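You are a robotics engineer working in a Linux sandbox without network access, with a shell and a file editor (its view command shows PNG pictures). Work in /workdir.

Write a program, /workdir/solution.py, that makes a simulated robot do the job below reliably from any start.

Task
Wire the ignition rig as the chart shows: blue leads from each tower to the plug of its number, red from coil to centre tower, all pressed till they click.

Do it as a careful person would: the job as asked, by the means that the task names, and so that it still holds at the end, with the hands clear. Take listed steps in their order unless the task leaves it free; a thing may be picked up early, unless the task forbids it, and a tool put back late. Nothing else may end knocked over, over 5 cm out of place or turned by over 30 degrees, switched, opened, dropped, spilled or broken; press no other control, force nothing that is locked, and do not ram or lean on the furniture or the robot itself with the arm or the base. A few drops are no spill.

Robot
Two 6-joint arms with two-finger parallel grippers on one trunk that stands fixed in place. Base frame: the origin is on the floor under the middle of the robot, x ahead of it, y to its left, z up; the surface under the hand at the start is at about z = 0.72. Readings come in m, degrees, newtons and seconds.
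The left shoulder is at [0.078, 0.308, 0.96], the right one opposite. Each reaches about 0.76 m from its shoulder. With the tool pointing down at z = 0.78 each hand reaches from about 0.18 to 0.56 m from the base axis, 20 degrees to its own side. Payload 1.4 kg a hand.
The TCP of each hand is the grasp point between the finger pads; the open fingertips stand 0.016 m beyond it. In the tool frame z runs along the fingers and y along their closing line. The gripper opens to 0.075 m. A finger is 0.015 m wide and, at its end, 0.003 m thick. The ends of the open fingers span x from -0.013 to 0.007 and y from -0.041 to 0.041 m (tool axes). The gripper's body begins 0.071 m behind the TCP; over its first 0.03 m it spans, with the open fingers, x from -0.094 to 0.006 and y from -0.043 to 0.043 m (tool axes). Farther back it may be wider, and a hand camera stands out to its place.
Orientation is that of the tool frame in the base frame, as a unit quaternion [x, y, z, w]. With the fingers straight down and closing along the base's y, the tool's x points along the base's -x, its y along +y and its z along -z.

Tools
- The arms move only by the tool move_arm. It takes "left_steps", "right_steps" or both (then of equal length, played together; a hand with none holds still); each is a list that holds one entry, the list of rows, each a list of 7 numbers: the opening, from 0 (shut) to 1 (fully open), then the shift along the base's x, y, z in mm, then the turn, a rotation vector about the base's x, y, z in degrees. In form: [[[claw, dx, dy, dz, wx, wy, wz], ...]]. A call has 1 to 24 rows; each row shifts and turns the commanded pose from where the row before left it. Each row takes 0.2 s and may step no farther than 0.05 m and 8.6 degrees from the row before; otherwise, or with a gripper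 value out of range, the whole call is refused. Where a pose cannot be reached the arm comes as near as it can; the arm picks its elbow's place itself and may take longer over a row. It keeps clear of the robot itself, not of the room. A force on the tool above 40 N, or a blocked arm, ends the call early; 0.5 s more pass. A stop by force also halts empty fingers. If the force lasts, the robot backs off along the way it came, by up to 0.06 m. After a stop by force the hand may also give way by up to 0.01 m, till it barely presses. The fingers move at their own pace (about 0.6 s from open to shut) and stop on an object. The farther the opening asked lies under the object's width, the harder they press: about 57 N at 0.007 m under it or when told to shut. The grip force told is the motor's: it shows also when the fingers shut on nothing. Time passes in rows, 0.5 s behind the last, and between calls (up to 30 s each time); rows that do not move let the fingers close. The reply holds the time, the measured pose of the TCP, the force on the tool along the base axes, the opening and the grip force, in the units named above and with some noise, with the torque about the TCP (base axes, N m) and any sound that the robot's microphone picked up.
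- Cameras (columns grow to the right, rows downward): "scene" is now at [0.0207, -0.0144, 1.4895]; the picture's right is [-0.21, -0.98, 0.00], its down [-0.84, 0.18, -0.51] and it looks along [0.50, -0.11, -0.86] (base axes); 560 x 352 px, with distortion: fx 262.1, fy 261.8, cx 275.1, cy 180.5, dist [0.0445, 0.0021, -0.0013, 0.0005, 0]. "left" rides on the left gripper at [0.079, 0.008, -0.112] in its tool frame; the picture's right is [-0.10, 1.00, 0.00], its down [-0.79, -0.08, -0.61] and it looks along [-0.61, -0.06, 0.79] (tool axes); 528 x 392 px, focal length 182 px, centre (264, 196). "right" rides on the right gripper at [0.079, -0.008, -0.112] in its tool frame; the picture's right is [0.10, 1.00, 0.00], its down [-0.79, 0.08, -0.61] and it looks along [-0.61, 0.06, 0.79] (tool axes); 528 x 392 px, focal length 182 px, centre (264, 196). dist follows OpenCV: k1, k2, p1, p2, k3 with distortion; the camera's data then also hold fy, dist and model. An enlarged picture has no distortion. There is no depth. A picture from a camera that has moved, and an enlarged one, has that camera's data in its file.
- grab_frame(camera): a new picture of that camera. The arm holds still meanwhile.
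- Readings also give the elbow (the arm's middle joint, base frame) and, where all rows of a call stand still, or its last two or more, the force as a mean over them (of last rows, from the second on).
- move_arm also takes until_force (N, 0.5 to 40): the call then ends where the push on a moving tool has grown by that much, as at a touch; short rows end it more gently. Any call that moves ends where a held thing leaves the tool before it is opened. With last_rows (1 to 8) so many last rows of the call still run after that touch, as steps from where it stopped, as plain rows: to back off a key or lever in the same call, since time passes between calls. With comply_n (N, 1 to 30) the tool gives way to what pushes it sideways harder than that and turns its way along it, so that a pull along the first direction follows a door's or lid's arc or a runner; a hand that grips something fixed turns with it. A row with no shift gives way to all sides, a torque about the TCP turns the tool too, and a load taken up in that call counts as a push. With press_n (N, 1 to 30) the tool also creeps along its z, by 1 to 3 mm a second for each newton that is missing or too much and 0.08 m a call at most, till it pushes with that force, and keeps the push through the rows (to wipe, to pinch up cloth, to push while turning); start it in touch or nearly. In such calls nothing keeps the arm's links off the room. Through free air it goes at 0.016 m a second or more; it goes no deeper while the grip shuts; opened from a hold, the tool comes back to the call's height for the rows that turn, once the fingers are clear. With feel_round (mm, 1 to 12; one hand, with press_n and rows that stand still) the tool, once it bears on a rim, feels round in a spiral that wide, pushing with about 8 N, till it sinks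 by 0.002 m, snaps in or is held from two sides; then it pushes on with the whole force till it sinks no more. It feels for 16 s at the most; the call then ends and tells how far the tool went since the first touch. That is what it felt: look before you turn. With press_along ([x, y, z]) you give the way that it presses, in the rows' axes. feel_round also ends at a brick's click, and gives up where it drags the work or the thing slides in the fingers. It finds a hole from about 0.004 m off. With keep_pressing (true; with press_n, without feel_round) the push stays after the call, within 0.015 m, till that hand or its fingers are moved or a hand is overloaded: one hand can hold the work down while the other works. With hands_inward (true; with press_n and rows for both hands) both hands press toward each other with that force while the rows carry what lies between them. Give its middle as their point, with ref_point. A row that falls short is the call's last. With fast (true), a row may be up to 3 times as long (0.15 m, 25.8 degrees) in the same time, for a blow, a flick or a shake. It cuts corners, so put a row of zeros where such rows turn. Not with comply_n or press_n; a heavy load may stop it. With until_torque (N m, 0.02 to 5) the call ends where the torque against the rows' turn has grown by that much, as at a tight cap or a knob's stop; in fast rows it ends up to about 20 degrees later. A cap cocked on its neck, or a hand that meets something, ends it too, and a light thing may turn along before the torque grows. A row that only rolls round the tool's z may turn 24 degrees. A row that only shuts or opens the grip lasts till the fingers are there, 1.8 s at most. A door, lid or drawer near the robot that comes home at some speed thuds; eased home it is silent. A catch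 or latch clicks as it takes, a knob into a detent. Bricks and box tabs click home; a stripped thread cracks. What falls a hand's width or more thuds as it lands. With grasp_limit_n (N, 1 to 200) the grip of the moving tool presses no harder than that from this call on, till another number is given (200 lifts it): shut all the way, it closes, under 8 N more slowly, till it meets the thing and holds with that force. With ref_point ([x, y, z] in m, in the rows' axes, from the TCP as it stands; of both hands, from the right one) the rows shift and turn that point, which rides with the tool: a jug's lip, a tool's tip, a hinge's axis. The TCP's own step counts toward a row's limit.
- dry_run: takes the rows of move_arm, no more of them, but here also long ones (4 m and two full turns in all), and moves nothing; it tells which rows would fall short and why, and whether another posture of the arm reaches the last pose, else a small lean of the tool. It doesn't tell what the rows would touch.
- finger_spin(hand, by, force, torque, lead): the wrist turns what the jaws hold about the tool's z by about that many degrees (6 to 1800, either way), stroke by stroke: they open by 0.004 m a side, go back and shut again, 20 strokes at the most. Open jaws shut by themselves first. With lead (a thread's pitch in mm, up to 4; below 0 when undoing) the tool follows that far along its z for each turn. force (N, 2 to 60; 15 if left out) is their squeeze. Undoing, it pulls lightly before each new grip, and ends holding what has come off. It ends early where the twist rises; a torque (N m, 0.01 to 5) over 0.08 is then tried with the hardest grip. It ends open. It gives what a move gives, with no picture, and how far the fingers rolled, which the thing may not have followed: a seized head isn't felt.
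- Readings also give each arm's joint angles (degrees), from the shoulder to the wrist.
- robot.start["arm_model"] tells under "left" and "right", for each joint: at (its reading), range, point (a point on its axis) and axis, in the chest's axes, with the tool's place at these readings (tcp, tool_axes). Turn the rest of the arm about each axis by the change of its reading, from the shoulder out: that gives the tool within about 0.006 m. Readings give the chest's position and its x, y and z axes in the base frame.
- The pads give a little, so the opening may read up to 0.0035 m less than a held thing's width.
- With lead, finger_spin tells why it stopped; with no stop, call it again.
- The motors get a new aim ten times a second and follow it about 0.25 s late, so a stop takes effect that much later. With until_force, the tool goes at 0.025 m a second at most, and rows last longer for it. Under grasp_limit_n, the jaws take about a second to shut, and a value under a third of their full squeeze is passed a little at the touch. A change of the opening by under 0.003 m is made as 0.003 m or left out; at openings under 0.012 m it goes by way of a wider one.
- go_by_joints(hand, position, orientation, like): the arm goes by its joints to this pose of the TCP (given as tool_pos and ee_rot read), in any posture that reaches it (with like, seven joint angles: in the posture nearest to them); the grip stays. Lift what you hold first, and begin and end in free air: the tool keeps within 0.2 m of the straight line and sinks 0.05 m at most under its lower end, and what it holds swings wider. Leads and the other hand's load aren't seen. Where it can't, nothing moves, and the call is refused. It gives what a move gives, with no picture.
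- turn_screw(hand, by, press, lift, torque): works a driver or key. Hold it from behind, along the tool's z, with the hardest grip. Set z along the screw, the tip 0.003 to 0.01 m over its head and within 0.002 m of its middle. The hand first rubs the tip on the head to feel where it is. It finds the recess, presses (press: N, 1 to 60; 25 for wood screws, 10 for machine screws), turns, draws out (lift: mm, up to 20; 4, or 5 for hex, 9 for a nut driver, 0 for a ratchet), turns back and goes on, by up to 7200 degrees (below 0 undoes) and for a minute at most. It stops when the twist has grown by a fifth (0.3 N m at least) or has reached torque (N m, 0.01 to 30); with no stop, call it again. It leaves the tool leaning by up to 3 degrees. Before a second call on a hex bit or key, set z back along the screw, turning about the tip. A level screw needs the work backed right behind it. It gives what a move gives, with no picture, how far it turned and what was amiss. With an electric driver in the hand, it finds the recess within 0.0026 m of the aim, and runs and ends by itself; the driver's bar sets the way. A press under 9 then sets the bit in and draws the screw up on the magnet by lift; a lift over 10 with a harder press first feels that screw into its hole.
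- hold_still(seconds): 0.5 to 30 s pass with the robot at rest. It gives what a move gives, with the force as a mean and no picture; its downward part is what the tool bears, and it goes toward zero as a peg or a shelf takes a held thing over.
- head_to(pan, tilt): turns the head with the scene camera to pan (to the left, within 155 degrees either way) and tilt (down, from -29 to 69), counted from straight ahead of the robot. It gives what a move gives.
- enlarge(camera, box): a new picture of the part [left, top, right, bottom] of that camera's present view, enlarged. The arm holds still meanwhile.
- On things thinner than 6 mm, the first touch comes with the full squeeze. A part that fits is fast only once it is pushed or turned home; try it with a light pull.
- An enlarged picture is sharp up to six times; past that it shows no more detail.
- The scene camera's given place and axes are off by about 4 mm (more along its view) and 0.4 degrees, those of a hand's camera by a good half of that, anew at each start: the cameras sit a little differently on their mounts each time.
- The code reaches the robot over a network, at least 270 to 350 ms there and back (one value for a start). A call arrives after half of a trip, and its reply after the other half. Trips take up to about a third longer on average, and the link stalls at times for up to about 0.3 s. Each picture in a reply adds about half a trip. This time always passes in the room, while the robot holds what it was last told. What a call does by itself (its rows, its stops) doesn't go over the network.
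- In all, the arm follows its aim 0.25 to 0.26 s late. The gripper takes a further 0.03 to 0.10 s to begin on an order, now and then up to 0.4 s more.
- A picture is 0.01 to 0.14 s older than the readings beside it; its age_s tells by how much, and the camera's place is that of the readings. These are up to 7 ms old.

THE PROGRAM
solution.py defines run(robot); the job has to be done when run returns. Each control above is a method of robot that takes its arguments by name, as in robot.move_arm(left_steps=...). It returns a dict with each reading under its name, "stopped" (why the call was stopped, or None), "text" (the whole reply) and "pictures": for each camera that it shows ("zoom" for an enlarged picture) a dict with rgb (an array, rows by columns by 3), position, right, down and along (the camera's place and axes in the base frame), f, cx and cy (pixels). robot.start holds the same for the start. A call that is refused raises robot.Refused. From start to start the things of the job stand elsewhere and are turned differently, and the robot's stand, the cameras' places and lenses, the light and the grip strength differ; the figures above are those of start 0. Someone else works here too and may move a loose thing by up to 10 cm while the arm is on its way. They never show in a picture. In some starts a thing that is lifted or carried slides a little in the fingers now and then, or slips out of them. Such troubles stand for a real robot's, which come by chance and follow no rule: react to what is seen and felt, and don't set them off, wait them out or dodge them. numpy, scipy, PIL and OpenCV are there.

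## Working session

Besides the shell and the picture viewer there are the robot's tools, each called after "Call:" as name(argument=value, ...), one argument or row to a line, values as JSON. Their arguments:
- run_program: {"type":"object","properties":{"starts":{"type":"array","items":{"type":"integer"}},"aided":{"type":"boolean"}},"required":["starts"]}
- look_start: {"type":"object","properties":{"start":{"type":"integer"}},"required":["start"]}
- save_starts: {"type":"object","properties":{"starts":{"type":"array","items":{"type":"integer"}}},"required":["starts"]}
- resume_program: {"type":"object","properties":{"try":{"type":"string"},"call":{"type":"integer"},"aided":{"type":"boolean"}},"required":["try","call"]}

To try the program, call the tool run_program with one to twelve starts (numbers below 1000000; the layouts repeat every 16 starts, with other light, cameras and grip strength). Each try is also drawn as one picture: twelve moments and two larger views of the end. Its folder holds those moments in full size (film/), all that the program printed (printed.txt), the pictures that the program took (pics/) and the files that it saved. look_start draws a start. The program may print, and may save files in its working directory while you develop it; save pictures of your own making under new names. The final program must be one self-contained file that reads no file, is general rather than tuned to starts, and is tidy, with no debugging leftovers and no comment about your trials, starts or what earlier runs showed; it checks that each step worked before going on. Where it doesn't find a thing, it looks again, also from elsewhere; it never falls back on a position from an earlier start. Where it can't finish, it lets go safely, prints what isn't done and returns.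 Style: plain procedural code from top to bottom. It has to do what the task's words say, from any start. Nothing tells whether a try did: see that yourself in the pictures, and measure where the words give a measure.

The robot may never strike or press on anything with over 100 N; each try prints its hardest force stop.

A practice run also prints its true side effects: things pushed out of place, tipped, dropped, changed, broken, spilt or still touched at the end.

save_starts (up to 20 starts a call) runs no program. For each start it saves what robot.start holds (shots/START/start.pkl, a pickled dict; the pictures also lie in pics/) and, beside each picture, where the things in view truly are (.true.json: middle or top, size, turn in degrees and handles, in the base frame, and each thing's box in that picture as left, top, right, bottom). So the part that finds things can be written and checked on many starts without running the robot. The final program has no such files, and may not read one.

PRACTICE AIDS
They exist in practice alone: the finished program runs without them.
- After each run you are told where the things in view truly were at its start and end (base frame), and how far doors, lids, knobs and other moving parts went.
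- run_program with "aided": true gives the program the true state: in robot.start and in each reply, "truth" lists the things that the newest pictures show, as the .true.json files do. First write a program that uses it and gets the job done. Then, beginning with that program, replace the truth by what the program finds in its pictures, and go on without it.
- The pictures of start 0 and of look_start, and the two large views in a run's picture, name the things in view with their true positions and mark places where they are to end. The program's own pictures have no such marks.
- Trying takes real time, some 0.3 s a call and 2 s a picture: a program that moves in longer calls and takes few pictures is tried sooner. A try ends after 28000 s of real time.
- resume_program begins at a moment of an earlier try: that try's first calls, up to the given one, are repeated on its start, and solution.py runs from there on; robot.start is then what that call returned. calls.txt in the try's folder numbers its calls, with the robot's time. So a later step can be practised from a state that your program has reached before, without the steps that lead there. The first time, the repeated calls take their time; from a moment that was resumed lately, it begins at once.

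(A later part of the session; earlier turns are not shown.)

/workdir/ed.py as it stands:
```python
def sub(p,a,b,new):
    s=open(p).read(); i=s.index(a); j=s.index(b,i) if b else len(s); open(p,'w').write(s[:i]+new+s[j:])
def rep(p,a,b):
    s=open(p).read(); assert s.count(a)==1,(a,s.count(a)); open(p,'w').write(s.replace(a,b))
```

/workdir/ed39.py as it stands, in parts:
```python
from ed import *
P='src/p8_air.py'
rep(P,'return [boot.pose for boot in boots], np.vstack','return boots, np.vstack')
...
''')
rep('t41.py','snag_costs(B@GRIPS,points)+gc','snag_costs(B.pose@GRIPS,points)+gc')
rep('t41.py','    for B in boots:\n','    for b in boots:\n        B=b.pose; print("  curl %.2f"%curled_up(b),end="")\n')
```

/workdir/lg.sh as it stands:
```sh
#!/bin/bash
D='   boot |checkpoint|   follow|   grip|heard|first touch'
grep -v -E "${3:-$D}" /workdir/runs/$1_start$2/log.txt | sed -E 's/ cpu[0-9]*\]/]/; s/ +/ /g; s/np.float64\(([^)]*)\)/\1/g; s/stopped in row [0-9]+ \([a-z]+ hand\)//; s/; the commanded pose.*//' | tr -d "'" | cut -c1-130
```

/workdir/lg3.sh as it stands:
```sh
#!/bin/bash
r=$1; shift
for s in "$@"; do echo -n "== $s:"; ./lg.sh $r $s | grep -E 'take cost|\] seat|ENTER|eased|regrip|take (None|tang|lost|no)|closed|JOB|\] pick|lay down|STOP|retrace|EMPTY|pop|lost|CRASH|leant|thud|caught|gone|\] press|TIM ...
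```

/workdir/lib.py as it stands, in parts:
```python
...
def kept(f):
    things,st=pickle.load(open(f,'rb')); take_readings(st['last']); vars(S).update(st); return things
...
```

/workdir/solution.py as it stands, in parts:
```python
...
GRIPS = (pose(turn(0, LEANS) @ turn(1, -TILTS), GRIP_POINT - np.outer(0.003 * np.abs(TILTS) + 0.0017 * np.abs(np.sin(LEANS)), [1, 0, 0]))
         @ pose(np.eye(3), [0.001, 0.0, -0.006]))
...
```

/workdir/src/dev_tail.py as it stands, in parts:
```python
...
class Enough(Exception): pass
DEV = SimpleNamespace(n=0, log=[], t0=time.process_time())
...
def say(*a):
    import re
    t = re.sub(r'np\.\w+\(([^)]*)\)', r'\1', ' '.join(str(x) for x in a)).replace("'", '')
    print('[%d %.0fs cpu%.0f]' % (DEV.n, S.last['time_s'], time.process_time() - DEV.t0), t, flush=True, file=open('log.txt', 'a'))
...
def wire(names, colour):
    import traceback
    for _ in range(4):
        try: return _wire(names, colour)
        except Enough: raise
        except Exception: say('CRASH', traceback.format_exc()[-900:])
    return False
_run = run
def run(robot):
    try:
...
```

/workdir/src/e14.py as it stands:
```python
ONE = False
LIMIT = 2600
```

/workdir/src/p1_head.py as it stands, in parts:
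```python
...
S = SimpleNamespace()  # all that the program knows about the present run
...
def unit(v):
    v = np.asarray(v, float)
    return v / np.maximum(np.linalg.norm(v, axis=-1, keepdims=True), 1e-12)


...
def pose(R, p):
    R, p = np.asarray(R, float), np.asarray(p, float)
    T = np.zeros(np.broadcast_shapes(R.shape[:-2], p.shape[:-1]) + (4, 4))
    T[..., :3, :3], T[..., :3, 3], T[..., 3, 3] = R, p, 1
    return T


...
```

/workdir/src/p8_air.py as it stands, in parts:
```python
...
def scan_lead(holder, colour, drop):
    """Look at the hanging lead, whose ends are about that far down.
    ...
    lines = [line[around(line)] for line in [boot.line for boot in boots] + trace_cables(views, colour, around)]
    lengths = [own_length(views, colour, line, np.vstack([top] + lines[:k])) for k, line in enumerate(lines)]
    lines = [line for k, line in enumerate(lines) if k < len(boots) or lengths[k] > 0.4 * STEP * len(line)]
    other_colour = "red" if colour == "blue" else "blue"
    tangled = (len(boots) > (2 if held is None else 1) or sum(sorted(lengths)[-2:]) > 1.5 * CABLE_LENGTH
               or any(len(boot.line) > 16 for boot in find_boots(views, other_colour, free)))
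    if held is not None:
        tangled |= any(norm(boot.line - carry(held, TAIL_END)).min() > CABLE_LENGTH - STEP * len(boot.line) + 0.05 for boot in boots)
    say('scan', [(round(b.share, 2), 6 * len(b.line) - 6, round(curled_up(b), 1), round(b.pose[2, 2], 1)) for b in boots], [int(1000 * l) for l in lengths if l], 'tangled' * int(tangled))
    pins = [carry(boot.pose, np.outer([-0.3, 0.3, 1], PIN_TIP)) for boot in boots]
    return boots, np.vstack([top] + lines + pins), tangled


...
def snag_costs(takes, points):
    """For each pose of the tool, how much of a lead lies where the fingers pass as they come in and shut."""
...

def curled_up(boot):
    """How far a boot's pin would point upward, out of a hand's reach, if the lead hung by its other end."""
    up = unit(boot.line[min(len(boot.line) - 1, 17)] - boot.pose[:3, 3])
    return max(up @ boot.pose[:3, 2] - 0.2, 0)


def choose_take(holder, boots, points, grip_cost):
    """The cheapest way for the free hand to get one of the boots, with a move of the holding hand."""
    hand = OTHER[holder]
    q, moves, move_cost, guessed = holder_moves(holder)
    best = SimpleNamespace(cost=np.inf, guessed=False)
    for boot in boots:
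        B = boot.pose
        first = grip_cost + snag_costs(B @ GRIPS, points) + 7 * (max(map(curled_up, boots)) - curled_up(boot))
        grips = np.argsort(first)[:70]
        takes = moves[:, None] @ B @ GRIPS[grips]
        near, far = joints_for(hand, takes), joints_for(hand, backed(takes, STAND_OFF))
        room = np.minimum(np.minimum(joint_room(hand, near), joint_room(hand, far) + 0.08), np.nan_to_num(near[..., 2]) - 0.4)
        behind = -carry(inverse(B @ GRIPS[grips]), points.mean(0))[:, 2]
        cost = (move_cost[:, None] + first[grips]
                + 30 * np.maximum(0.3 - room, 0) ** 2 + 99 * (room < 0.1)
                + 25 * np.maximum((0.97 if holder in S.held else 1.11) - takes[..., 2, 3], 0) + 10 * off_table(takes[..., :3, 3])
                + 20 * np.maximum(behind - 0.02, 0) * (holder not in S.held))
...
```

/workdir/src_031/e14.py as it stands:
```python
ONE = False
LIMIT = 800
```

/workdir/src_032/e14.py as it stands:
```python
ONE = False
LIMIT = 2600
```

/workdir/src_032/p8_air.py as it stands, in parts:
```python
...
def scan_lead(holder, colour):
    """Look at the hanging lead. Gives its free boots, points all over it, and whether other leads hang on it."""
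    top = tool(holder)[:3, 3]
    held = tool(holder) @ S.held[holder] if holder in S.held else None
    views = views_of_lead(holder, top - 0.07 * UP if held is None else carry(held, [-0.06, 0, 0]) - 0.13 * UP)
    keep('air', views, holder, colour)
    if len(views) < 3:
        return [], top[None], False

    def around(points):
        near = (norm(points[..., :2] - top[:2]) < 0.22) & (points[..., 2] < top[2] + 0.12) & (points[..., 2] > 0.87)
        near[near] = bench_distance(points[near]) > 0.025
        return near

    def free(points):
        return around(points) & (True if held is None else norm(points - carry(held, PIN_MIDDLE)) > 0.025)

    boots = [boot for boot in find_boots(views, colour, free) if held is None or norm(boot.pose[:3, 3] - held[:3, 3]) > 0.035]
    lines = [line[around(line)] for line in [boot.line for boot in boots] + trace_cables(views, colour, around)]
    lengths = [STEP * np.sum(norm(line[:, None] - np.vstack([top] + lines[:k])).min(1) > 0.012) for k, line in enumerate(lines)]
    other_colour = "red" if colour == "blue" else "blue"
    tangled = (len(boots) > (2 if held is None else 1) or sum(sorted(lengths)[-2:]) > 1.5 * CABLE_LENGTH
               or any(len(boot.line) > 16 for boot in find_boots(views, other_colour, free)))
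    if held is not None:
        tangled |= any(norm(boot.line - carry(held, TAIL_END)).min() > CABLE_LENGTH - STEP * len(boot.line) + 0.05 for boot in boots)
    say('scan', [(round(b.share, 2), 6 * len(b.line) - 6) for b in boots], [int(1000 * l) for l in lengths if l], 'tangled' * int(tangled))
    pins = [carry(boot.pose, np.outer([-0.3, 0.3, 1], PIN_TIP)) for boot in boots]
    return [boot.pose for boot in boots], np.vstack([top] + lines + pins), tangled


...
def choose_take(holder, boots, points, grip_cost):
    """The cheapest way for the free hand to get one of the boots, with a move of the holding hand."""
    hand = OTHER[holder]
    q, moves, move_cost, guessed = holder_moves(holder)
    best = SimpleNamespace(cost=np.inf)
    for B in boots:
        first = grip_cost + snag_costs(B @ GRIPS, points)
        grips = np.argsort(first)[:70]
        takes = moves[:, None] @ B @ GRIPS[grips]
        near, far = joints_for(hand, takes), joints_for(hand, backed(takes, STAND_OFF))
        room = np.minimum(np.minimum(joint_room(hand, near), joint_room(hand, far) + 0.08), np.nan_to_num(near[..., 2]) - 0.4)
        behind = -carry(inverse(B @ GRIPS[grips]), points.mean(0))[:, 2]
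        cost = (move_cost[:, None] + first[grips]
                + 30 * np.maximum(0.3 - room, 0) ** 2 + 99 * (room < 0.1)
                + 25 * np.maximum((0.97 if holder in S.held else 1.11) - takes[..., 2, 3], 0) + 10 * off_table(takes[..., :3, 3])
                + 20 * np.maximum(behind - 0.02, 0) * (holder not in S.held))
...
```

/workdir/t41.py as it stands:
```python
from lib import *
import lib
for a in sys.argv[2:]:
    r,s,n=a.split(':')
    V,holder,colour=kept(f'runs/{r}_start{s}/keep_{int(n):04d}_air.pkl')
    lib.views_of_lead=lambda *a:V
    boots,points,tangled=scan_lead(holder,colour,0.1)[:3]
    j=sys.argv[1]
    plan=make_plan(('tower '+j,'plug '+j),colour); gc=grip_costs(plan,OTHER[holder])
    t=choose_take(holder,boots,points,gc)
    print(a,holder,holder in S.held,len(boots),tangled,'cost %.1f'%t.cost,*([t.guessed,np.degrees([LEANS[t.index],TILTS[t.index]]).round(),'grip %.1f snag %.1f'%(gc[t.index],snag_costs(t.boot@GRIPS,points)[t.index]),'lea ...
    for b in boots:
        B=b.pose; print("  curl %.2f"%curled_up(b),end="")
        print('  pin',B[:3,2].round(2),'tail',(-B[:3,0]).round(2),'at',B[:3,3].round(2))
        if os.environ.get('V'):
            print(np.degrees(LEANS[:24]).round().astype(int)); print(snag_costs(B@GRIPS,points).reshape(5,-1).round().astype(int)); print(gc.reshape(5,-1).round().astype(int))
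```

```bash
cd /workdir && cat > t69.py <<'E'
from lib import *
import lib
for a in sys.argv[1:]:
    r,s,n=a.split(':')
    V,holder,colour=kept(f'runs/{r}_start{s}/keep_{int(n):04d}_air.pkl')
    lib.views_of_lead=lambda *a:V
    boots,points,tangled=scan_lead(holder,colour,0.1)
    for b in boots:
        L=np.vstack([b.line]+[b.line[-1:]]*20); z=b.pose[:3,2]
        print(a,'held' if holder in S.held else 'cab',len(b.line),'pin z %.2f'%z[2],'chord %.2f'%(unit(L[17]-b.pose[:3,3])@z),'tan',[round(float(unit(L[j]-L[i])@z),2) for i,j in ((2,8),(5,12),(8,16),(12,22))])
E
python3 t69.py 032:13:248 032:13:256 032:13:279 032:13:298 032:1:263 032:1:272 032:1:295 032:9:115 032:9:149 032:9:270 032:9:303 032:9:468 032:9:501 032:13:78 032:13:128 032:4:106 032:4:145
```

```text
032:13:248 cab 52 pin z -0.85 chord 0.46 tan [0.46, 0.64, 0.73, 0.95]
032:13:248 cab 48 pin z 0.53 chord 0.33 tan [0.29, 0.03, 0.12, 0.56]
032:13:256 cab 42 pin z -0.89 chord 0.41 tan [0.44, 0.62, 0.68, 0.79]
032:13:279 held 42 pin z 0.76 chord 0.48 tan [0.29, 0.25, 0.33, 0.59]
032:13:298 held 51 pin z 0.67 chord 0.39 tan [0.25, 0.14, 0.22, 0.49]
032:1:263 cab 21 pin z -0.45 chord -0.82 tan [-0.44, -0.89, -0.91, -0.78]
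032:1:263 cab 51 pin z -0.07 chord 0.29 tan [0.29, 0.4, 0.52, 0.47]
032:1:272 cab 15 pin z -0.48 chord 0.39 tan [0.45, 0.74, 0.77, 0.78]
032:1:272 cab 49 pin z -0.08 chord 0.28 tan [0.31, 0.43, 0.52, 0.48]
032:1:295 held 51 pin z -0.93 chord -0.77 tan [-0.49, -0.87, -0.96, -1.0]
032:9:115 cab 52 pin z 0.51 chord 0.54 tan [0.52, 0.74, 0.82, 0.85]
032:9:115 cab 50 pin z 0.19 chord 0.51 tan [0.37, 0.65, 0.74, 0.65]
032:9:149 held 49 pin z 0.91 chord 0.47 tan [0.42, 0.62, 0.66, 0.61]
032:9:270 cab 22 pin z -0.70 chord -0.21 tan [-0.12, -0.19, -0.29, -0.37]
032:9:270 cab 21 pin z 0.35 chord 0.45 tan [0.24, 0.58, 0.71, 0.77]
032:9:303 held 45 pin z -0.33 chord -0.33 tan [-0.15, -0.33, -0.51, -0.71]
032:9:468 cab 23 pin z 0.82 chord 0.96 tan [0.95, 0.96, 0.96, 0.93]
032:9:501 held 49 pin z -0.44 chord -0.35 tan [-0.13, -0.57, -0.64, -0.57]
032:13:78 cab 40 pin z -0.52 chord -0.94 tan [-0.8, -1.0, -0.88, -0.65]
032:13:78 cab 52 pin z 0.24 chord -0.50 tan [-0.36, -0.58, -0.69, -0.83]
032:13:128 held 39 pin z -1.00 chord -0.84 tan [-0.67, -0.97, -0.99, -0.97]
032:4:106 cab 50 pin z -0.36 chord -0.04 tan [0.05, 0.1, 0.02, -0.17]
032:4:106 cab 52 pin z 0.04 chord 0.21 tan [0.17, 0.33, 0.42, 0.51]
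032:4:145 held 39 pin z -0.13 chord 0.00 tan [0.04, 0.12, 0.08, -0.08]
```

```bash
cd /workdir && cat > ed40.py <<'E'
from ed import *
P='src/p8_air.py'
rep(P,'return boots, np.vstack','return [boot.pose for boot in boots], np.vstack')
sub(P,'def curled_up','def choose_take','')
rep(P,'''    for boot in boots:
        B = boot.pose
        first = grip_cost + snag_costs(B @ GRIPS, points) + 7 * (max(map(curled_up, boots)) - curled_up(boot))
''','''    for B in boots:
        first = grip_cost + snag_costs(B @ GRIPS, points)
''')
rep(P,", round(curled_up(b), 1), round(b.pose[2, 2], 1))",")")
rep('t41.py','snag_costs(B.pose@GRIPS,points)+gc','snag_costs(B@GRIPS,points)+gc')
rep('t41.py','    for b in boots:\n        B=b.pose; print("  curl %.2f"%curled_up(b),end="")\n','    for B in boots:\n')
E
python3 ed40.py; python3 t41.py 2 032:1:272 | cut -c1-120; sed -i 's/LIMIT = 2600/LIMIT = 2900/' src/e14.py; ./mk.sh src/p[1-9]_*.py src/dev_tail.py src/e14.py; cat > chk.py <<'E'
import ast,builtins,sys
src=open('/workdir/solution.py').read(); t=ast.parse(src)
g=set(dir(builtins))
for n in ast.walk(t):
    if isinstance(n,(ast.FunctionDef,ast.ClassDef)): g.add(n.name)
for n in t.body:
    for m in ast.walk(n) if not isinstance(n,ast.FunctionDef) else []:
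        if isinstance(m,ast.Name) and isinstance(m.ctx,ast.Store): g.add(m.id)
        if isinstance(m,ast.alias): g.add((m.asname or m.name).split('.')[0])
used=set()
for f in [n for n in t.body if isinstance(n,ast.FunctionDef)]:
    loc={m.id for m in ast.walk(f) if isinstance(m,ast.Name) and isinstance(m.ctx,ast.Store)}|{m.arg for m in ast.walk(f) if isinstance(m,ast.arg)}|{(m.asname or m.name) for m in ast.walk(f) if isinstance(m,ast.alias)}|{m.name for m in ast.walk(f) if isinstance(m,ast.ExceptHandler)}
    loads={m.id for m in ast.walk(f) if isinstance(m,ast.Name) and isinstance(m.ctx,ast.Load)}
    for x in loads-loc-g: print('undefined',x,'in',f.name)
    for x in {m.id for m in ast.walk(f) if isinstance(m,ast.Name) and isinstance(m.ctx,ast.Store)}-loads-{'_'}: print('unused local',x,'in',f.name)
used={m.id for m in ast.walk(t) if isinstance(m,ast.Name) and isinstance(m.ctx,ast.Load)}
print('unused globals',sorted(g-set(dir(builtins))-used))
at=lambda c:{m.attr for m in ast.walk(t) if isinstance(m,ast.Attribute) and isinstance(m.value,ast.Name) and m.value.id=='S' and isinstance(m.ctx,c)}
print('S unset',at(ast.Load)-at(ast.Store),'S unread',at(ast.Store)-at(ast.Load))
E
python3 chk.py; cp -r src src_033; rm -rf runs/02[0-9]_start*/pics runs/030_start*/pics; df -h /workdir | tail -1
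```

```text
032:1:272 left False 2 False cost 0.1 False [-20.  10.] grip 0.0 snag 0.0 least snag [np.float64(0.3), np.float64(0.0)]
  pin [ 0.85  0.22 -0.48] tail [0.34 0.48 0.81] at [0.48 0.15 1.14]
  pin [ 1.   -0.03 -0.08] tail [0.09 0.23 0.97] at [0.34 0.09 1.06]
unused globals ['_', 'os', 'restore', 'savelog', 'sys']
S unset set() S unread set()
/dev/vda        252G   11G   71G  14% /
```

```bash
cd /workdir && python3 - <<'E'
from ed import *
rep('src/dev_tail.py',"        except Exception: say('CRASH', traceback.format_exc()[-900:])\n","        except Exception:\n            say('CRASH', traceback.format_exc()[-900:]); DEV.crashes = getattr(DEV, 'crashes', 0) + 1\n            if DEV.crashes > 2: raise Enough()\n")
E
./mk.sh src/p[1-9]_*.py src/dev_tail.py src/e14.py; python3 chk.py
```

```text
unused globals ['_', 'os', 'restore', 'savelog', 'sys']
S unset set() S unread set()
```

Call:
run_program(
  starts=[0,1,2,3,4,5,6,8,9,11,12,15],
)

```text
start 0: the program ran to its end; ended at 2901 s after 1464 calls; force stops 2, the hardest at 41 N; side effects: blue lead b is still touched; blue lead is still touched; picture: runs/033_start0/film.png
truly, at the start (base frame, m): blue ignition lead middle [0.459, 0.083, 0.751]; black boot middle [0.393, 0.079, 0.731], turned -73.0 degrees; black boot middle [0.549, 0.088, 0.727], turned -96.0 degrees; blue ignition lead middle [0.484, 0.154, 0.73]; black boot middle [0.384, 0.166, 0.728], turned 104.0 degrees; black boot middle [0.573, 0.143, 0.728], turned 17.0 degrees; blue ignition lead middle [0.533, 0.12, 0.747]; black boot middle [0.404, 0.13, 0.738], turned -51.0 degrees; black boot middle [0.674, 0.146, 0.73], turned 87.0 degrees; blue ignition lead middle [0.564, -0.359, 0.736]; black boot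 middle [0.403, -0.362, 0.728], turned -56.0 degrees; black boot middle [0.687, -0.31, 0.728], turned 87.0 degrees; blue ignition lead middle [0.527, -0.369, 0.736]; black boot middle [0.468, -0.448, 0.729], turned -61.0 degrees; black boot middle [0.587, -0.297, 0.729], turned 138.0 degrees; blue ignition lead middle [0.534, -0.38, 0.732]
truly, at the end (base frame, m): blue ignition lead middle [0.403, -0.087, 0.827]; black boot middle [0.421, -0.018, 0.792], turned 149.0 degrees; black boot middle [0.384, -0.106, 0.828], turned 39.0 degrees; blue ignition lead middle [0.491, -0.193, 0.779]; black boot middle [0.505, -0.257, 0.792], turned -138.0 degrees; black boot middle [0.468, -0.153, 0.828], turned -87.0 degrees; blue ignition lead middle [0.448, -0.065, 0.8]; black boot middle [0.356, -0.014, 0.794], turned -111.0 degrees; black boot middle [0.468, -0.11, 0.828], turned -80.0 degrees; blue ignition lead middle [0.51, -0.142, 1.232]; black boot middle [0.551, -0.265, 1.192], turned -148.0 degrees; black boot middle [0.482, -0.063, 1.156], turned 177.0 degrees; blue ignition lead middle [0.431, -0.185, 0.83]; black boot middle [0.355, -0.256, 0.793], turned -125.0 degrees; black boot middle [0.431, -0.089, 0.828], turned -79.0 degrees; blue ignition lead middle [0.433, -0.255, 0.851]
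plugged 10 time 2901 calls 1464

start 1: the program ran to its end; ended at 2902 s after 1380 calls; force stops 2, the hardest at 47 N; side effects: blue lead b is still touched; picture: runs/033_start1/film.png
truly, at the start (base frame, m): blue ignition lead middle [0.426, 0.066, 0.738]; black boot middle [0.273, 0.055, 0.746], turned -90.0 degrees; black boot middle [0.579, 0.055, 0.746], turned 90.0 degrees; blue ignition lead middle [0.515, 0.145, 0.74]; black boot middle [0.364, 0.112, 0.728], turned -160.0 degrees; black boot middle [0.633, 0.112, 0.728], turned 65.0 degrees; blue ignition lead middle [0.483, 0.061, 0.731]; black boot middle [0.387, 0.044, 0.729], turned -121.0 degrees; black boot middle [0.53, 0.014, 0.73], turned 45.0 degrees; blue ignition lead middle [0.496, -0.284, 0.725]; black boot middle [0.353, -0.352, 0.728], turned 9.0 degrees; black boot middle [0.601, -0.253, 0.728], turned -84.0 degrees; blue ignition lead middle [0.427, -0.456, 0.734]; black boot middle [0.309, -0.43, 0.728], turned -61.0 degrees; blue ignition lead middle [0.395, -0.35, 0.729]; black boot middle [0.253, -0.434, 0.728], turned -49.0 degrees
truly, at the end (base frame, m): blue ignition lead middle [0.509, -0.196, 0.795]; black boot middle [0.418, -0.154, 0.829], turned -97.0 degrees; black boot middle [0.457, -0.253, 0.792], turned -101.0 degrees; blue ignition lead middle [0.407, -0.023, 0.845]; black boot middle [0.337, -0.105, 0.829], turned 12.0 degrees; black boot middle [0.38, -0.007, 0.793], turned -46.0 degrees; blue ignition lead middle [0.385, -0.208, 0.813]; black boot middle [0.381, -0.256, 0.792], turned -123.0 degrees; black boot middle [0.335, -0.159, 0.828], turned 147.0 degrees; blue ignition lead middle [0.518, -0.307, 0.726]; black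 boot middle [0.576, -0.213, 0.729], turned -48.0 degrees; blue ignition lead middle [0.339, -0.061, 0.842]; black boot middle [0.295, -0.016, 0.792], turned 122.0 degrees; black boot middle [0.416, -0.106, 0.832], turned -39.0 degrees; red ignition lead middle [0.458, 0.088, 0.725]; red boot middle [0.421, 0.111, 0.729], turned -32.0 degrees
plugged 7 time 2901 calls 1380

start 2: the program ran to its end; ended at 2901 s after 1457 calls; force stops 1, the hardest at 40 N; side effects: blue lead a on the floor; blue lead b on the floor; red lead b is still touched; red lead is still touched; picture: runs/033_start2/film.png
truly, at the start (base frame, m): blue ignition lead middle [0.44, 0.124, 0.744]; black boot middle [0.4, 0.114, 0.728], turned -177.0 degrees; black boot middle [0.554, 0.135, 0.728], turned -127.0 degrees; blue ignition lead middle [0.586, 0.158, 0.744]; black boot middle [0.423, 0.156, 0.74], turned -79.0 degrees; black boot middle [0.714, 0.188, 0.729], turned 78.0 degrees; blue ignition lead middle [0.505, 0.244, 0.726]; black boot middle [0.399, 0.197, 0.728], turned 132.0 degrees; black boot middle [0.65, 0.249, 0.728], turned -87.0 degrees; blue ignition lead middle [0.497, -0.323, 0.74]; black boot middle [0.402, -0.3, 0.728], turned 23.0 degrees; blue ignition lead middle [0.399, -0.328, 0.74]; black boot middle [0.342, -0.38, 0.728], turned 135.0 degrees; black boot middle [0.536, -0.32, 0.728], turned 149.0 degrees; blue ignition lead middle [0.391, -0.339, 0.727]; black boot middle [0.273, -0.384, 0.738], turned 112.0 degrees
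truly, at the end (base frame, m): blue ignition lead middle [0.399, -0.212, 0.79]; black boot middle [0.429, -0.207, 0.793], turned -138.0 degrees; blue ignition lead middle [0.359, -0.013, 0.789]; black boot middle [0.418, 0.035, 0.792], turned 115.0 degrees; blue ignition lead middle [0.407, -0.028, 0.84]; black boot middle [0.467, -0.056, 0.828], turned -48.0 degrees; black boot middle [0.356, 0.035, 0.792], turned -116.0 degrees; blue ignition lead middle [0.462, -0.134, 0.823]; black boot middle [0.393, -0.587, 0.008], turned -32.0 degrees; blue ignition lead middle [0.534, -0.187, 0.799]; red ignition lead middle [0.474, 0.153, 1.32]; red boot middle [0.538, 0.235, 1.353], turned -41.0 degrees; red boot middle [0.449, 0.096, 1.24], turned -117.0 degrees
plugged 10 time 2900 calls 1457

start 3: the program ran to its end; ended at 2905 s after 1437 calls; force stops 2, the hardest at 47 N; side effects: red lead a is still touched; red lead is still touched; picture: runs/033_start3/film.png
truly, at the start (base frame, m): blue ignition lead middle [0.494, 0.113, 0.735]; black boot middle [0.358, 0.077, 0.728], turned -146.0 degrees; black boot middle [0.63, 0.076, 0.74], turned 24.0 degrees; blue ignition lead middle [0.407, 0.159, 0.735]; black boot middle [0.32, 0.146, 0.728], turned 58.0 degrees; black boot middle [0.507, 0.142, 0.728], turned 76.0 degrees; blue ignition lead middle [0.624, 0.065, 0.733]; black boot middle [0.586, -0.01, 0.727], turned 163.0 degrees; black boot middle [0.687, 0.193, 0.728], turned -89.0 degrees; blue ignition lead middle [0.452, -0.287, 0.727]; black boot middle [0.374, -0.286, 0.74], turned 90.0 degrees; black boot middle [0.546, -0.244, 0.729], turned -26.0 degrees; blue ignition lead middle [0.375, -0.345, 0.742]; black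 boot middle [0.312, -0.446, 0.729], turned 169.0 degrees; black boot middle [0.5, -0.321, 0.728], turned 164.0 degrees; blue ignition lead middle [0.302, -0.437, 0.733]
truly, at the end (base frame, m): blue ignition lead middle [0.429, -0.046, 0.807]; black boot middle [0.306, -0.013, 0.794], turned -99.0 degrees; black boot middle [0.418, -0.11, 0.828], turned -86.0 degrees; blue ignition lead middle [0.351, -0.17, 0.832]; black boot middle [0.307, -0.254, 0.792], turned -104.0 degrees; black boot middle [0.381, -0.089, 0.829], turned -82.0 degrees; blue ignition lead middle [0.361, -0.019, 0.795]; black boot middle [0.368, -0.014, 0.792], turned 109.0 degrees; black boot middle [0.341, -0.104, 0.828], turned -16.0 degrees; blue ignition lead middle [0.341, -0.223, 0.794]; black boot middle [0.374, -0.246, 0.793], turned 14.0 degrees; black boot middle [0.332, -0.156, 0.829], turned 113.0 degrees; blue ignition lead middle [0.506, -0.215, 0.82]; black boot middle [0.418, -0.151, 0.828], turned -71.0 degrees; black boot middle [0.457, -0.253, 0.792], turned -101.0 degrees; blue ignition lead middle [0.469, -0.135, 0.824]
plugged 12 time 2905 calls 1437

start 4: the program ran to its end; ended at 2903 s after 1288 calls; force stops 2, the hardest at 49 N; side effects: blue lead is still touched; picture: runs/033_start4/film.png
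truly, at the start (base frame, m): blue ignition lead middle [0.286, 0.362, 0.736]; black boot middle [0.238, 0.328, 0.728], turned 99.0 degrees; black boot middle [0.324, 0.452, 0.728], turned -143.0 degrees; blue ignition lead middle [0.456, 0.395, 0.752]; black boot middle [0.347, 0.394, 0.728], turned 42.0 degrees; black boot middle [0.442, 0.382, 0.732], turned 32.0 degrees; blue ignition lead middle [0.256, 0.479, 0.727]; black boot middle [0.19, 0.334, 0.73], turned -44.0 degrees; black boot middle [0.316, 0.621, 0.735], turned -23.0 degrees; blue ignition lead middle [0.613, 0.167, 0.725]; black boot middle [0.53, 0.028, 0.729], turned 121.0 degrees; black boot middle [0.65, 0.277, 0.728], turned -23.0 degrees; blue ignition lead middle [0.581, 0.093, 0.726]; black boot middle [0.551, -0.015, 0.728], turned -169.0 degrees; black boot middle [0.617, 0.225, 0.729], turned -120.0 degrees; blue ignition lead middle [0.675, 0.017, 0.718]
truly, at the end (base frame, m): blue ignition lead middle [0.21, 0.461, 0.758]; black boot middle [0.189, 0.437, 0.768], turned -114.0 degrees; black boot middle [0.277, 0.498, 0.734], turned -134.0 degrees; blue ignition lead middle [0.297, 0.249, 0.826]; black boot middle [0.302, 0.29, 0.792], turned 111.0 degrees; black boot middle [0.346, 0.196, 0.828], turned 92.0 degrees; blue ignition lead middle [0.553, 0.201, 0.815]; black boot middle [0.536, 0.17, 0.792], turned -140.0 degrees; black boot middle [0.44, 0.222, 0.828], turned -61.0 degrees; blue ignition lead middle [0.614, 0.17, 0.725]; black boot middle [0.524, 0.035, 0.728], turned 49.0 degrees; black boot middle [0.65, 0.277, 0.728], turned -18.0 degrees; blue ignition lead middle [0.582, 0.093, 0.726]; black boot middle [0.552, -0.015, 0.728], turned -170.0 degrees;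 black boot middle [0.618, 0.225, 0.729], turned -117.0 degrees; blue ignition lead middle [0.435, 0.081, 0.83]
plugged 6 time 2902 calls 1288

start 5: the program ran to its end; ended at 2911 s after 1341 calls; force stops 3, the hardest at 44 N; side effects: blue lead a is still touched; blue lead is still touched; picture: runs/033_start5/film.png
truly, at the start (base frame, m): blue ignition lead middle [0.487, 0.116, 0.731]; black boot middle [0.4, 0.11, 0.731], turned -59.0 degrees; black boot middle [0.563, 0.138, 0.727], turned -66.0 degrees; blue ignition lead middle [0.442, 0.215, 0.738]; black boot middle [0.399, 0.155, 0.728], turned 167.0 degrees; black boot middle [0.55, 0.188, 0.728], turned 103.0 degrees; blue ignition lead middle [0.552, 0.24, 0.724]; black boot middle [0.384, 0.237, 0.728], turned -38.0 degrees; black boot middle [0.686, 0.276, 0.727], turned -101.0 degrees; blue ignition lead middle [0.601, -0.274, 0.725]; black boot middle [0.592, -0.146, 0.728], turned -18.0 degrees; black boot middle [0.612, -0.396, 0.728], turned 173.0 degrees; blue ignition lead middle [0.485, -0.301, 0.731]; black boot middle [0.39, -0.261, 0.73], turned 135.0 degrees; black boot middle [0.632, -0.307, 0.746], turned 92.0 degrees; blue ignition lead middle [0.454, -0.296, 0.731]
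truly, at the end (base frame, m): blue ignition lead middle [0.395, -0.184, 0.822]; black boot middle [0.426, -0.195, 0.792], turned -14.0 degrees; black boot middle [0.393, -0.108, 0.828], turned -139.0 degrees; blue ignition lead middle [0.34, -0.03, 0.813]; black boot middle [0.293, -0.035, 0.743], turned -59.0 degrees; black boot middle [0.357, 0.037, 0.796], turned -104.0 degrees; blue ignition lead middle [0.371, -0.063, 1.374]; black boot middle [0.439, -0.04, 1.393], turned -87.0 degrees; black boot middle [0.339, -0.064, 1.252], turned -86.0 degrees; blue ignition lead middle [0.601, -0.274, 0.725]; black boot middle [0.592, -0.146, 0.728], turned -17.0 degrees; black boot middle [0.612, -0.396, 0.728], turned 173.0 degrees; blue ignition lead middle [0.385, 0.049, 0.8]; black boot middle [0.427, 0.044, 0.792], turned -17.0 degrees; black boot middle [0.387, -0.055, 0.828], turned 15.0 degrees; blue ignition lead middle [0.545, -0.163, 0.791]
plugged 6 time 2910 calls 1341

start 6: the program ran to its end; ended at 2903 s after 1242 calls; force stops 0; side effects: blue lead a is still touched; picture: runs/033_start6/film.png
truly, at the start (base frame, m): blue ignition lead middle [0.558, 0.054, 0.73]; black boot middle [0.455, 0.026, 0.728], turned 131.0 degrees; black boot middle [0.602, 0.051, 0.728], turned 89.0 degrees; blue ignition lead middle [0.64, 0.103, 0.739]; black boot middle [0.486, 0.076, 0.732], turned -65.0 degrees; black boot middle [0.758, 0.175, 0.73], turned 123.0 degrees; blue ignition lead middle [0.585, 0.104, 0.735]; black boot middle [0.451, 0.101, 0.728], turned 90.0 degrees; black boot middle [0.728, 0.09, 0.729], turned 14.0 degrees; blue ignition lead middle [0.539, -0.439, 0.742]; black boot middle [0.484, -0.443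, 0.727], turned -142.0 degrees; black boot middle [0.604, -0.384, 0.727], turned -38.0 degrees; blue ignition lead middle [0.626, -0.376, 0.739]; black boot middle [0.466, -0.393, 0.728], turned -28.0 degrees; black boot middle [0.734, -0.384, 0.728], turned 56.0 degrees; blue ignition lead middle [0.649, -0.441, 0.732]
truly, at the end (base frame, m): blue ignition lead middle [0.553, 0.054, 0.73]; black boot middle [0.448, 0.024, 0.728], turned 78.0 degrees; black boot middle [0.594, 0.052, 0.728], turned 81.0 degrees; blue ignition lead middle [0.64, 0.103, 0.738]; black boot middle [0.485, 0.077, 0.731], turned -64.0 degrees; black boot middle [0.758, 0.175, 0.73], turned 124.0 degrees; blue ignition lead middle [0.586, 0.103, 0.735]; black boot middle [0.451, 0.101, 0.728], turned 64.0 degrees; black boot middle [0.728, 0.09, 0.729], turned 12.0 degrees; blue ignition lead middle [0.539, -0.439, 0.742]; black boot middle [0.484, -0.443, 0.727], turned -142.0 degrees; black boot middle [0.605, -0.384, 0.727], turned -38.0 degrees; blue ignition lead middle [0.5, 0.028, 1.195]; black boot middle [0.491, -0.074, 1.26], turned -4.0 degrees; black boot middle [0.507, 0.049, 1.088], turned -5.0 degrees; blue ignition lead middle [0.649, -0.441, 0.732]
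plugged 0 time 2903 calls 1242

start 8: the program ran to its end; ended at 2911 s after 1291 calls; force stops 2, the hardest at 40 N; side effects: blue lead b is still touched; blue lead is still touched; picture: runs/033_start8/film.png
truly, at the start (base frame, m): blue ignition lead middle [0.477, 0.15, 0.736]; black boot middle [0.399, 0.115, 0.728], turned 168.0 degrees; black boot middle [0.557, 0.152, 0.728], turned 57.0 degrees; blue ignition lead middle [0.573, 0.189, 0.736]; black boot middle [0.413, 0.162, 0.728], turned 11.0 degrees; black boot middle [0.686, 0.164, 0.728], turned -145.0 degrees; blue ignition lead middle [0.535, 0.196, 0.738]; black boot middle [0.396, 0.157, 0.736], turned 4.0 degrees; black boot middle [0.663, 0.24, 0.73], turned 116.0 degrees; blue ignition lead middle [0.541, -0.295, 0.75]; black boot middle [0.454, -0.351, 0.728], turned -16.0 degrees; black boot middle [0.556, -0.273, 0.727], turned 12.0 degrees; blue ignition lead middle [0.554, -0.308, 0.736]; black boot middle [0.439, -0.302, 0.731], turned 114.0 degrees; black boot middle [0.695, -0.321, 0.735], turned 38.0 degrees; blue ignition lead middle [0.495, -0.38, 0.723]
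truly, at the end (base frame, m): blue ignition lead middle [0.424, 0.049, 0.816]; black boot middle [0.429, 0.043, 0.792], turned -40.0 degrees; black boot middle [0.386, -0.055, 0.828], turned 22.0 degrees; blue ignition lead middle [0.429, -0.284, 0.733]; black boot middle [0.57, -0.252, 0.731], turned 168.0 degrees; black boot middle [0.368, -0.363, 0.732], turned 164.0 degrees; blue ignition lead middle [0.526, 0.213, 0.732]; black boot middle [0.393, 0.16, 0.731], turned 12.0 degrees; black boot middle [0.664, 0.248, 0.731], turned 113.0 degrees; blue ignition lead middle [0.544, -0.187, 0.81]; black boot middle [0.503, -0.208, 0.792], turned -151.0 degrees; black boot middle [0.465, -0.109, 0.828], turned -145.0 degrees; blue ignition lead middle [0.411, -0.177, 0.801]; black boot middle [0.432, -0.203, 0.793], turned -100.0 degrees; black boot middle [0.387, -0.109, 0.828], turned 165.0 degrees; blue ignition lead middle [0.529, -0.08, 1.16]
plugged 6 time 2910 calls 1291

start 9: the program ran to its end; ended at 2901 s after 1387 calls; force stops 1, the hardest at 43 N; side effects: none; picture: runs/033_start9/film.png
truly, at the start (base frame, m): blue ignition lead middle [0.554, 0.066, 0.746]; black boot middle [0.548, 0.212, 0.736], turned -166.0 degrees; black boot middle [0.587, 0.04, 0.733], turned -79.0 degrees; blue ignition lead middle [0.574, 0.177, 0.733]; black boot middle [0.414, 0.201, 0.727], turned -69.0 degrees; black boot middle [0.689, 0.203, 0.728], turned 109.0 degrees; blue ignition lead middle [0.488, 0.25, 0.727]; black boot middle [0.383, 0.286, 0.728], turned 121.0 degrees; black boot middle [0.561, 0.276, 0.728], turned 44.0 degrees; blue ignition lead middle [0.509, -0.249, 0.754]; black boot middle [0.398, -0.249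, 0.728], turned 51.0 degrees; blue ignition lead middle [0.469, -0.254, 0.735]; black boot middle [0.388, -0.293, 0.728], turned 133.0 degrees; black boot middle [0.595, -0.194, 0.728], turned 153.0 degrees; blue ignition lead middle [0.591, -0.265, 0.736]; black boot middle [0.459, -0.263, 0.728], turned 37.0 degrees
truly, at the end (base frame, m): blue ignition lead middle [0.449, 0.098, 0.801]; black boot middle [0.354, 0.094, 0.792], turned -35.0 degrees; black boot middle [0.461, -0.004, 0.828], turned -1.0 degrees; blue ignition lead middle [0.353, 0.061, 0.817]; black boot middle [0.421, 0.082, 0.793], turned 147.0 degrees; black boot middle [0.383, -0.007, 0.828], turned 49.0 degrees; blue ignition lead middle [0.436, -0.064, 0.824]; black boot middle [0.431, 0.011, 0.829], turned -80.0 degrees; black boot middle [0.357, -0.154, 0.792], turned -101.0 degrees; blue ignition lead middle [0.441, -0.15, 0.797]; black boot middle [0.428, -0.158, 0.792], turned -156.0 degrees; black boot middle [0.387, -0.06, 0.828], turned 171.0 degrees; blue ignition lead middle [0.536, -0.058, 0.815]; black boot middle [0.499, -0.145, 0.793], turned 6.0 degrees; black boot middle [0.468, -0.052, 0.829], turned -83.0 degrees; blue ignition lead middle [0.591, -0.265, 0.736]
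plugged 10 time 2900 calls 1387

start 11: the program ran to its end; ended at 2901 s after 1499 calls; force stops 0; side effects: none; picture: runs/033_start11/film.png
truly, at the start (base frame, m): blue ignition lead middle [0.692, -0.141, 0.726]; black boot middle [0.672, -0.261, 0.733], turned 16.0 degrees; black boot middle [0.615, -0.067, 0.729], turned -163.0 degrees; blue ignition lead middle [0.467, 0.172, 0.733]; black boot middle [0.375, 0.209, 0.729], turned -105.0 degrees; black boot middle [0.559, 0.173, 0.728], turned -99.0 degrees; blue ignition lead middle [0.589, 0.181, 0.743]; black boot middle [0.427, 0.164, 0.74], turned -75.0 degrees; black boot middle [0.711, 0.223, 0.729], turned 86.0 degrees; blue ignition lead middle [0.439, -0.334, 0.747]; black boot middle [0.43, -0.34, 0.727], turned -177.0 degrees; black boot middle [0.546, -0.292, 0.728], turned -117.0 degrees; blue ignition lead middle [0.305, -0.222, 0.755]; black boot middle [0.287, -0.236, 0.728], turned 67.0 degrees; black boot middle [0.393, -0.249, 0.738], turned 126.0 degrees; blue ignition lead middle [0.55, -0.382, 0.725]
truly, at the end (base frame, m): blue ignition lead middle [0.498, -0.093, 0.84]; black boot middle [0.431, -0.128, 0.828], turned -127.0 degrees; black boot middle [0.5, 0.031, 0.793], turned 179.0 degrees; blue ignition lead middle [0.441, -0.05, 0.826]; black boot middle [0.356, 0.036, 0.793], turned -110.0 degrees; black boot middle [0.468, -0.06, 0.829], turned -79.0 degrees; blue ignition lead middle [0.401, 0.064, 0.806]; black boot middle [0.427, 0.045, 0.792], turned -16.0 degrees; black boot middle [0.387, -0.054, 0.829], turned 11.0 degrees; blue ignition lead middle [0.458, -0.114, 0.831]; black boot middle [0.431, -0.037, 0.828], turned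 -67.0 degrees; black boot middle [0.356, -0.202, 0.793], turned -87.0 degrees; blue ignition lead middle [0.525, -0.161, 0.843]; black boot middle [0.468, -0.103, 0.828], turned -92.0 degrees; black boot middle [0.506, -0.205, 0.793], turned -117.0 degrees; blue ignition lead middle [0.47, -0.167, 0.821]
plugged 12 time 2901 calls 1499

start 12: the program ran to its end; ended at 2902 s after 1469 calls; force stops 2, the hardest at 43 N; side effects: red lead b is still touched; picture: runs/033_start12/film.png
truly, at the start (base frame, m): blue ignition lead middle [0.437, -0.049, 0.736]; black boot middle [0.279, -0.036, 0.731], turned 101.0 degrees; black boot middle [0.6, -0.038, 0.73], turned 83.0 degrees; blue ignition lead middle [0.569, -0.081, 0.765]; black boot middle [0.579, 0.042, 0.736], turned -14.0 degrees; black boot middle [0.634, -0.125, 0.728], turned -9.0 degrees; blue ignition lead middle [0.571, 0.231, 0.728]; black boot middle [0.413, 0.2, 0.728], turned 12.0 degrees; black boot middle [0.686, 0.204, 0.728], turned 66.0 degrees; blue ignition lead middle [0.499, -0.3, 0.749]; black boot middle [0.451, -0.252, 0.73], turned -89.0 degrees; black boot middle [0.49, -0.395, 0.729], turned -91.0 degrees; blue ignition lead middle [0.554, -0.342, 0.734]; black boot middle [0.438, -0.404, 0.729], turned -124.0 degrees; black boot middle [0.688, -0.376, 0.729], turned -14.0 degrees; blue ignition lead middle [0.555, -0.379, 0.73]
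truly, at the end (base frame, m): blue ignition lead middle [0.329, -0.003, 0.819]; black boot middle [0.384, -0.056, 0.828], turned 42.0 degrees; black boot middle [0.42, 0.034, 0.793], turned 127.0 degrees; blue ignition lead middle [0.384, -0.226, 0.81]; black boot middle [0.388, -0.11, 0.828], turned 172.0 degrees; black boot middle [0.427, -0.209, 0.792], turned -165.0 degrees; blue ignition lead middle [0.515, -0.089, 0.83]; black boot middle [0.429, -0.13, 0.828], turned -145.0 degrees; black boot middle [0.506, 0.035, 0.793], turned -110.0 degrees; blue ignition lead middle [0.516, -0.208, 0.804]; black boot middle [0.461, -0.11, 0.828], turned 179.0 degrees; black boot middle [0.501, -0.209, 0.792], turned -170.0 degrees; blue ignition lead middle [0.462, -0.134, 0.826]; black boot middle [0.431, -0.039, 0.829], turned -82.0 degrees; black boot middle [0.357, -0.202, 0.792], turned -91.0 degrees; blue ignition lead middle [0.443, 0.051, 0.792]
plugged 12 time 2902 calls 1469

start 15: the program ran to its end; ended at 2907 s after 1471 calls; force stops 0; side effects: red lead a on the floor; picture: runs/033_start15/film.png
truly, at the start (base frame, m): blue ignition lead middle [0.517, 0.076, 0.746]; black boot middle [0.405, 0.088, 0.729], turned 171.0 degrees; black boot middle [0.583, 0.037, 0.73], turned 34.0 degrees; blue ignition lead middle [0.663, 0.126, 0.742]; black boot middle [0.513, 0.085, 0.732], turned 105.0 degrees; black boot middle [0.719, 0.183, 0.727], turned -43.0 degrees; blue ignition lead middle [0.535, 0.234, 0.724]; black boot middle [0.404, 0.203, 0.728], turned 90.0 degrees; black boot middle [0.682, 0.204, 0.727], turned 79.0 degrees; blue ignition lead middle [0.299, -0.248, 0.742]; black boot middle [0.294, -0.126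, 0.732], turned -157.0 degrees; black boot middle [0.356, -0.353, 0.738], turned -160.0 degrees; blue ignition lead middle [0.543, -0.286, 0.735]; black boot middle [0.419, -0.314, 0.728], turned 93.0 degrees; black boot middle [0.665, -0.251, 0.73], turned 74.0 degrees; blue ignition lead middle [0.498, -0.38, 0.73]
truly, at the end (base frame, m): blue ignition lead middle [0.37, -0.023, 0.79]; black boot middle [0.42, 0.033, 0.792], turned 135.0 degrees; black boot middle [0.385, -0.056, 0.828], turned 38.0 degrees; blue ignition lead middle [0.485, 0.0, 0.813]; black boot middle [0.468, -0.06, 0.828], turned -79.0 degrees; black boot middle [0.357, 0.037, 0.792], turned -101.0 degrees; blue ignition lead middle [0.489, -0.046, 0.866]; black boot middle [0.431, -0.127, 0.828], turned -113.0 degrees; black boot middle [0.505, 0.034, 0.793], turned -125.0 degrees; blue ignition lead middle [0.483, -0.189, 0.823]; black boot middle [0.466, -0.108, 0.828], turned -141.0 degrees; black boot middle [0.504, -0.197, 0.792], turned -39.0 degrees; blue ignition lead middle [0.407, -0.152, 0.803]; black boot middle [0.42, -0.197, 0.793], turned 41.0 degrees; black boot middle [0.383, -0.107, 0.828], turned 131.0 degrees; blue ignition lead middle [0.418, -0.097, 0.831]
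plugged 12 time 2906 calls 1471
```

```bash
cd /workdir; ./lg3.sh 033 6 | cut -c1-2500; ./lg3.sh 033 11 15 3 12 | cut -c1-2500
```

```text
== 6: @49 JOB1 @71 pick (R) t0.4  OK t5.8 t6.5 t11.4g t6.9 t5.8  OK @170 regrip [R] t5.7 t6.0 t7.5g t6.9 t7.4g t7.2 t6.1  OK @262 regrip [R] t6.2 t7.0 t7.6 t7.6g t7.6 t7.9g t6.1  OK @353 regrip [R] t6.0 t6.9 t6.1 t7.7g t7.3g t7.5g t7.6g t7.4  OK @455 regrip [R] t7.5 t7.4g t7.0 t7.7g t7.7 t7.3g t7.0  OK @549 regrip [R] t7.1 t7.5g t6.5 t7.3 t7.1 t7.6g t7.6g t7.3g @633 take no grip lay @661 pick (R) t0.6  OK t7.5g t6.1  OK @738 regrip [R] t6.0  OK @767 regrip [R] t5.9  OK @799 regrip [R] t5.8  OK @830 regrip [R] t6.1 t7.6g t7.8g t7.5  OK @894 regrip [R] t7.1 t6.3 closed 0.0 retrace 473 484 t8.3 t7.3  OK @969 regrip [R] t6.2 t7.6g t6.4  OK @1024 regrip [R] t6.1 t6.7 t7.6g t7.5  OK @1088 regrip [R] t7.5 t6.9 @1118 take tangled lay @1126 JOB FAILED @1135 JOB2 @1155 pick (L) t0.1  OK t9.3g t6.5 t9.1g leanR7 leanR7 t6.2 t9.0g TIME
== 11: @54 JOB1 @76 pick (R) t0.7  OK t0.0  OK @137 LT1 -10,-30 1.3 l49 ETeF p0.9 @174 RP1 -10,-30 0.5 l-9 ETeT @199 JOB2 @221 pick (R) t3.1  OK t3.7 closed 0.0248 retrace 493 495 t4.6g t2.7  OK @329 RP2 -40,-50 5.1 l-66 ETeF p1.2 @370 LT2 -40,-50 3.6 l33 @373 LT2 50,-50 5.7 l44 ETeF p1.0 @414 JOB5 @436 pick (L) t0.6  OK t1.2  OK @502 LP5 70,100 2.8 l42 ETeF p2.0 @539 RT5 70,100 1.7 l4 ETeF p0.4 @588 JOB6 @609 pick (L) t0.3  OK t5.3g t2.9  OK @693 LP6 -20,10 2.8 l55 ETeF p0.8 @728 RT6 -20,10 1.0 l-21 ETeF p0.2 @771 JOB3 @792 pick (R) t0.4  OK t0.4  OK @857 LT3 20,-10 1.1 l-1 ETeF p0.4 @896 RP3 20,-10 1.1 l-39 ETeF p0.5 @940 JOB4 @964 pick (R) t2.9  OK @1008 take tangled lay @1036 pick (L) t0.6  OK t0.0  OK @1097 RT4 -90,-60 0.7 l-21 ETeF p0.6 @1133 LP4 -90,-60 0.6 l-22 ETeF p0.5 @1173 JOB, @1194 pick (L, red) t3.5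  leanR5 OK tinf tinf tinf tinf leanR11 tinf tinf tinf tinf @1315 take no grip lay @1333 pick None @1345 pick None @1357 pick None @1368 pick None @1380 pick None @1392 pick None @1404 pick None @1416 pick None @1416 JOB FAILED @1426 JOB, @1438 pick None @1451 pick None @1462 pick None @1473 pick None @1485 pick None @1497 pick None TIME
== 15: @52 JOB1 @73 pick (R) t0.9  OK t3.8g tinf t3.7g t1.7  OK @164 RP1 -50,50 2.0 l41 ETeF p0.8 @202 LT1 -50,50 1.2 l-32 ETeT @227 JOB2 @249 pick (R) t0.9  OK t6.7 t2.7 retrace 615 616 t4.1  OK @344 RP2 -140,130 4.1 l61 ET @358 STOP : the arm was blockedeF p1.1 caught 0.0103 @384 LT2 -140,130 2.5 l-66 ET @396 STOP : the arm was blockedeF p1.3 @425 JOB5 @448 pick (L) t0.0  OK t1.9g t0.4  OK @529 LP5 -140,130 1.1 l-25 ETeF p0.5 @567 RT5 -140,130 0.8 l8 ETeT @594 JOB6 @615 pick (L) t1.9  OK @659 take tangled lay @691 pick (R) t0.3  OK t2.5g t0.3  OK @774 RT6 -20,10 1.2 l-32 ETeF p0.7 @813 LP6 -20,10 0.9 l-11 ETeF p0.2 @857 JOB3 @881 pick (R) t3.1  OK tinf t3.2  OK @954 LT3 10,-10 2.2 l63 ETeF p1.1 @1009 RP3 10,-10 0.7 l-30 ETeF p0.6 @1052 JOB4 @1073 pick (L, red) lay @1099 pick (L) t4.9g t0.3  OK t3.1 closed 0.0 retrace 359 360 t2.9  OK @1210 LP4 -40,-20 2.0 l51 ETeF p0.8 @1251 RT4 -40,-20 0.8 l-18 ETeT @1277 JOB, @1299 pick (L, red) t5.2g t2.3g t0.2  OK t2.5g @1373 take tangled lay @1391 pick None @1402 pick None @1414 pick None @1425 pick None @1436 pick None @1448 pick None @1459 pick None @1470 pick None @1470 JOB FAILED TIME
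== 3: @54 JOB1 @76 pick (R) lay @115 pick (R) t1.5  OK t0.0  OK @186 LT1 10,-10 1.8 l45 ETeF p0.9 @225 RP1 10,-10 0.9 l-2 ETeF p0.1 @264 JOB2 @284 pick (R) t3.1g t4.6g t1.8  OK tinf t0.7  OK @382 LT2 -160,120 2.8 l-49 ETeF ET @414 STOP  44 NeF p1.3 @437 RP2 -160,120 1.9 l12 ETeF p0.3 @481 JOB5 @502 pick (L) t3.6g t0.7  OK t3.8g t1.6  OK @590 RT5 -130,140 1.7 l-11 FAILTF @593 RT5 -150,110 6.3 l-11 ETeF p0.3 @634 LP5 -150,110 3.2 l-50 ETeF p0.8 @682 STOP  47 N p0.2 @713 JOB6 @738 pick (L) t0.9  OK t2.8  OK @808 LP6 -10,10 3.0 l62 ETeF p0.9 @848 RT6 -10,10 1.5 l-41 ETeF p0.5 @892 JOB3 @916 pick (L) t2.9  OK t4.9 t3.6  OK @987 LT3 10,-10 2.1 l60 ETeT @1008 RP3 10,-10 0.8 l-34 ETeF p0.6 @1054 JOB4 @1073 pick None @1098 pick (R) @1108 take tangled lay @1136 pick (R) @1146 take tangled lay @1163 pick None @1185 pick (R) t3.2  OK t0.0  OK @1256 LP4 -30,-20 2.3 l62 ETeF p0.7 @1296 RT4 -30,-20 0.8 l1 ETeF p0.1 @1334 JOB, @1360 pick (L, red) t4.0 t3.5  OK t13.8g tinf t9.7 TIME
== 12: @59 JOB1 @79 pick (R) t1.4  OK t1.9  OK @144 RP1 -100,-80 3.2 l-47 ETeF p1.2 @180 LT1 -100,-80 2.3 l-43 ETeT @206 JOB2 @228 pick (R) t0.8  OK t1.8g tinf t1.0  OK @321 RP2 -100,-80 2.5 l-38 ETeF p1.0 @357 LT2 -100,-80 2.0 l-41 ETeF p1.0 @396 JOB5 @416 pick (R) t104.2 tinf tinf t104.4 t3.0  OK tinf t0.3  OK @530 LP5 -140,130 2.0 l-61 ETeF p1.0 @566 RT5 -140,130 1.0 l8 ETeT @591 JOB6 @602 pick None @628 pick (R) t0.0  OK t2.1g t0.1  OK @720 RT6 60,90 0.9 l-1 ETeT @739 LP6 60,90 0.8 l-5 ETeF ETeF p0.4 @798 STOP  43 N p0.3 @816 STOP  41 N p0.3 @846 JOB3 @871 pick (R) t3.4  OK t0.2  OK @932 LT3 10,-10 2.0 l49 ETeF p0.7 @969 RP3 10,-10 1.0 l-20 ETeF p0.7 @1013 JOB4 @1039 pick (L) tinf t7.3 t0.0  OK t6.8g t4.5  OK @1123 LP4 10,-60 4.4 l80 ETeF ETeF p1.7 @1212 RT4 10,-60 1.0 l-2 ETeF p0.2 @1255 JOB, @1277 pick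 (L, red) t4.1 t2.1  OK tinf t4.9g tinf tinf tinf @1381 take tangled lay @1412 pick (L, red) t0.2  OK t0.9 TIME
```

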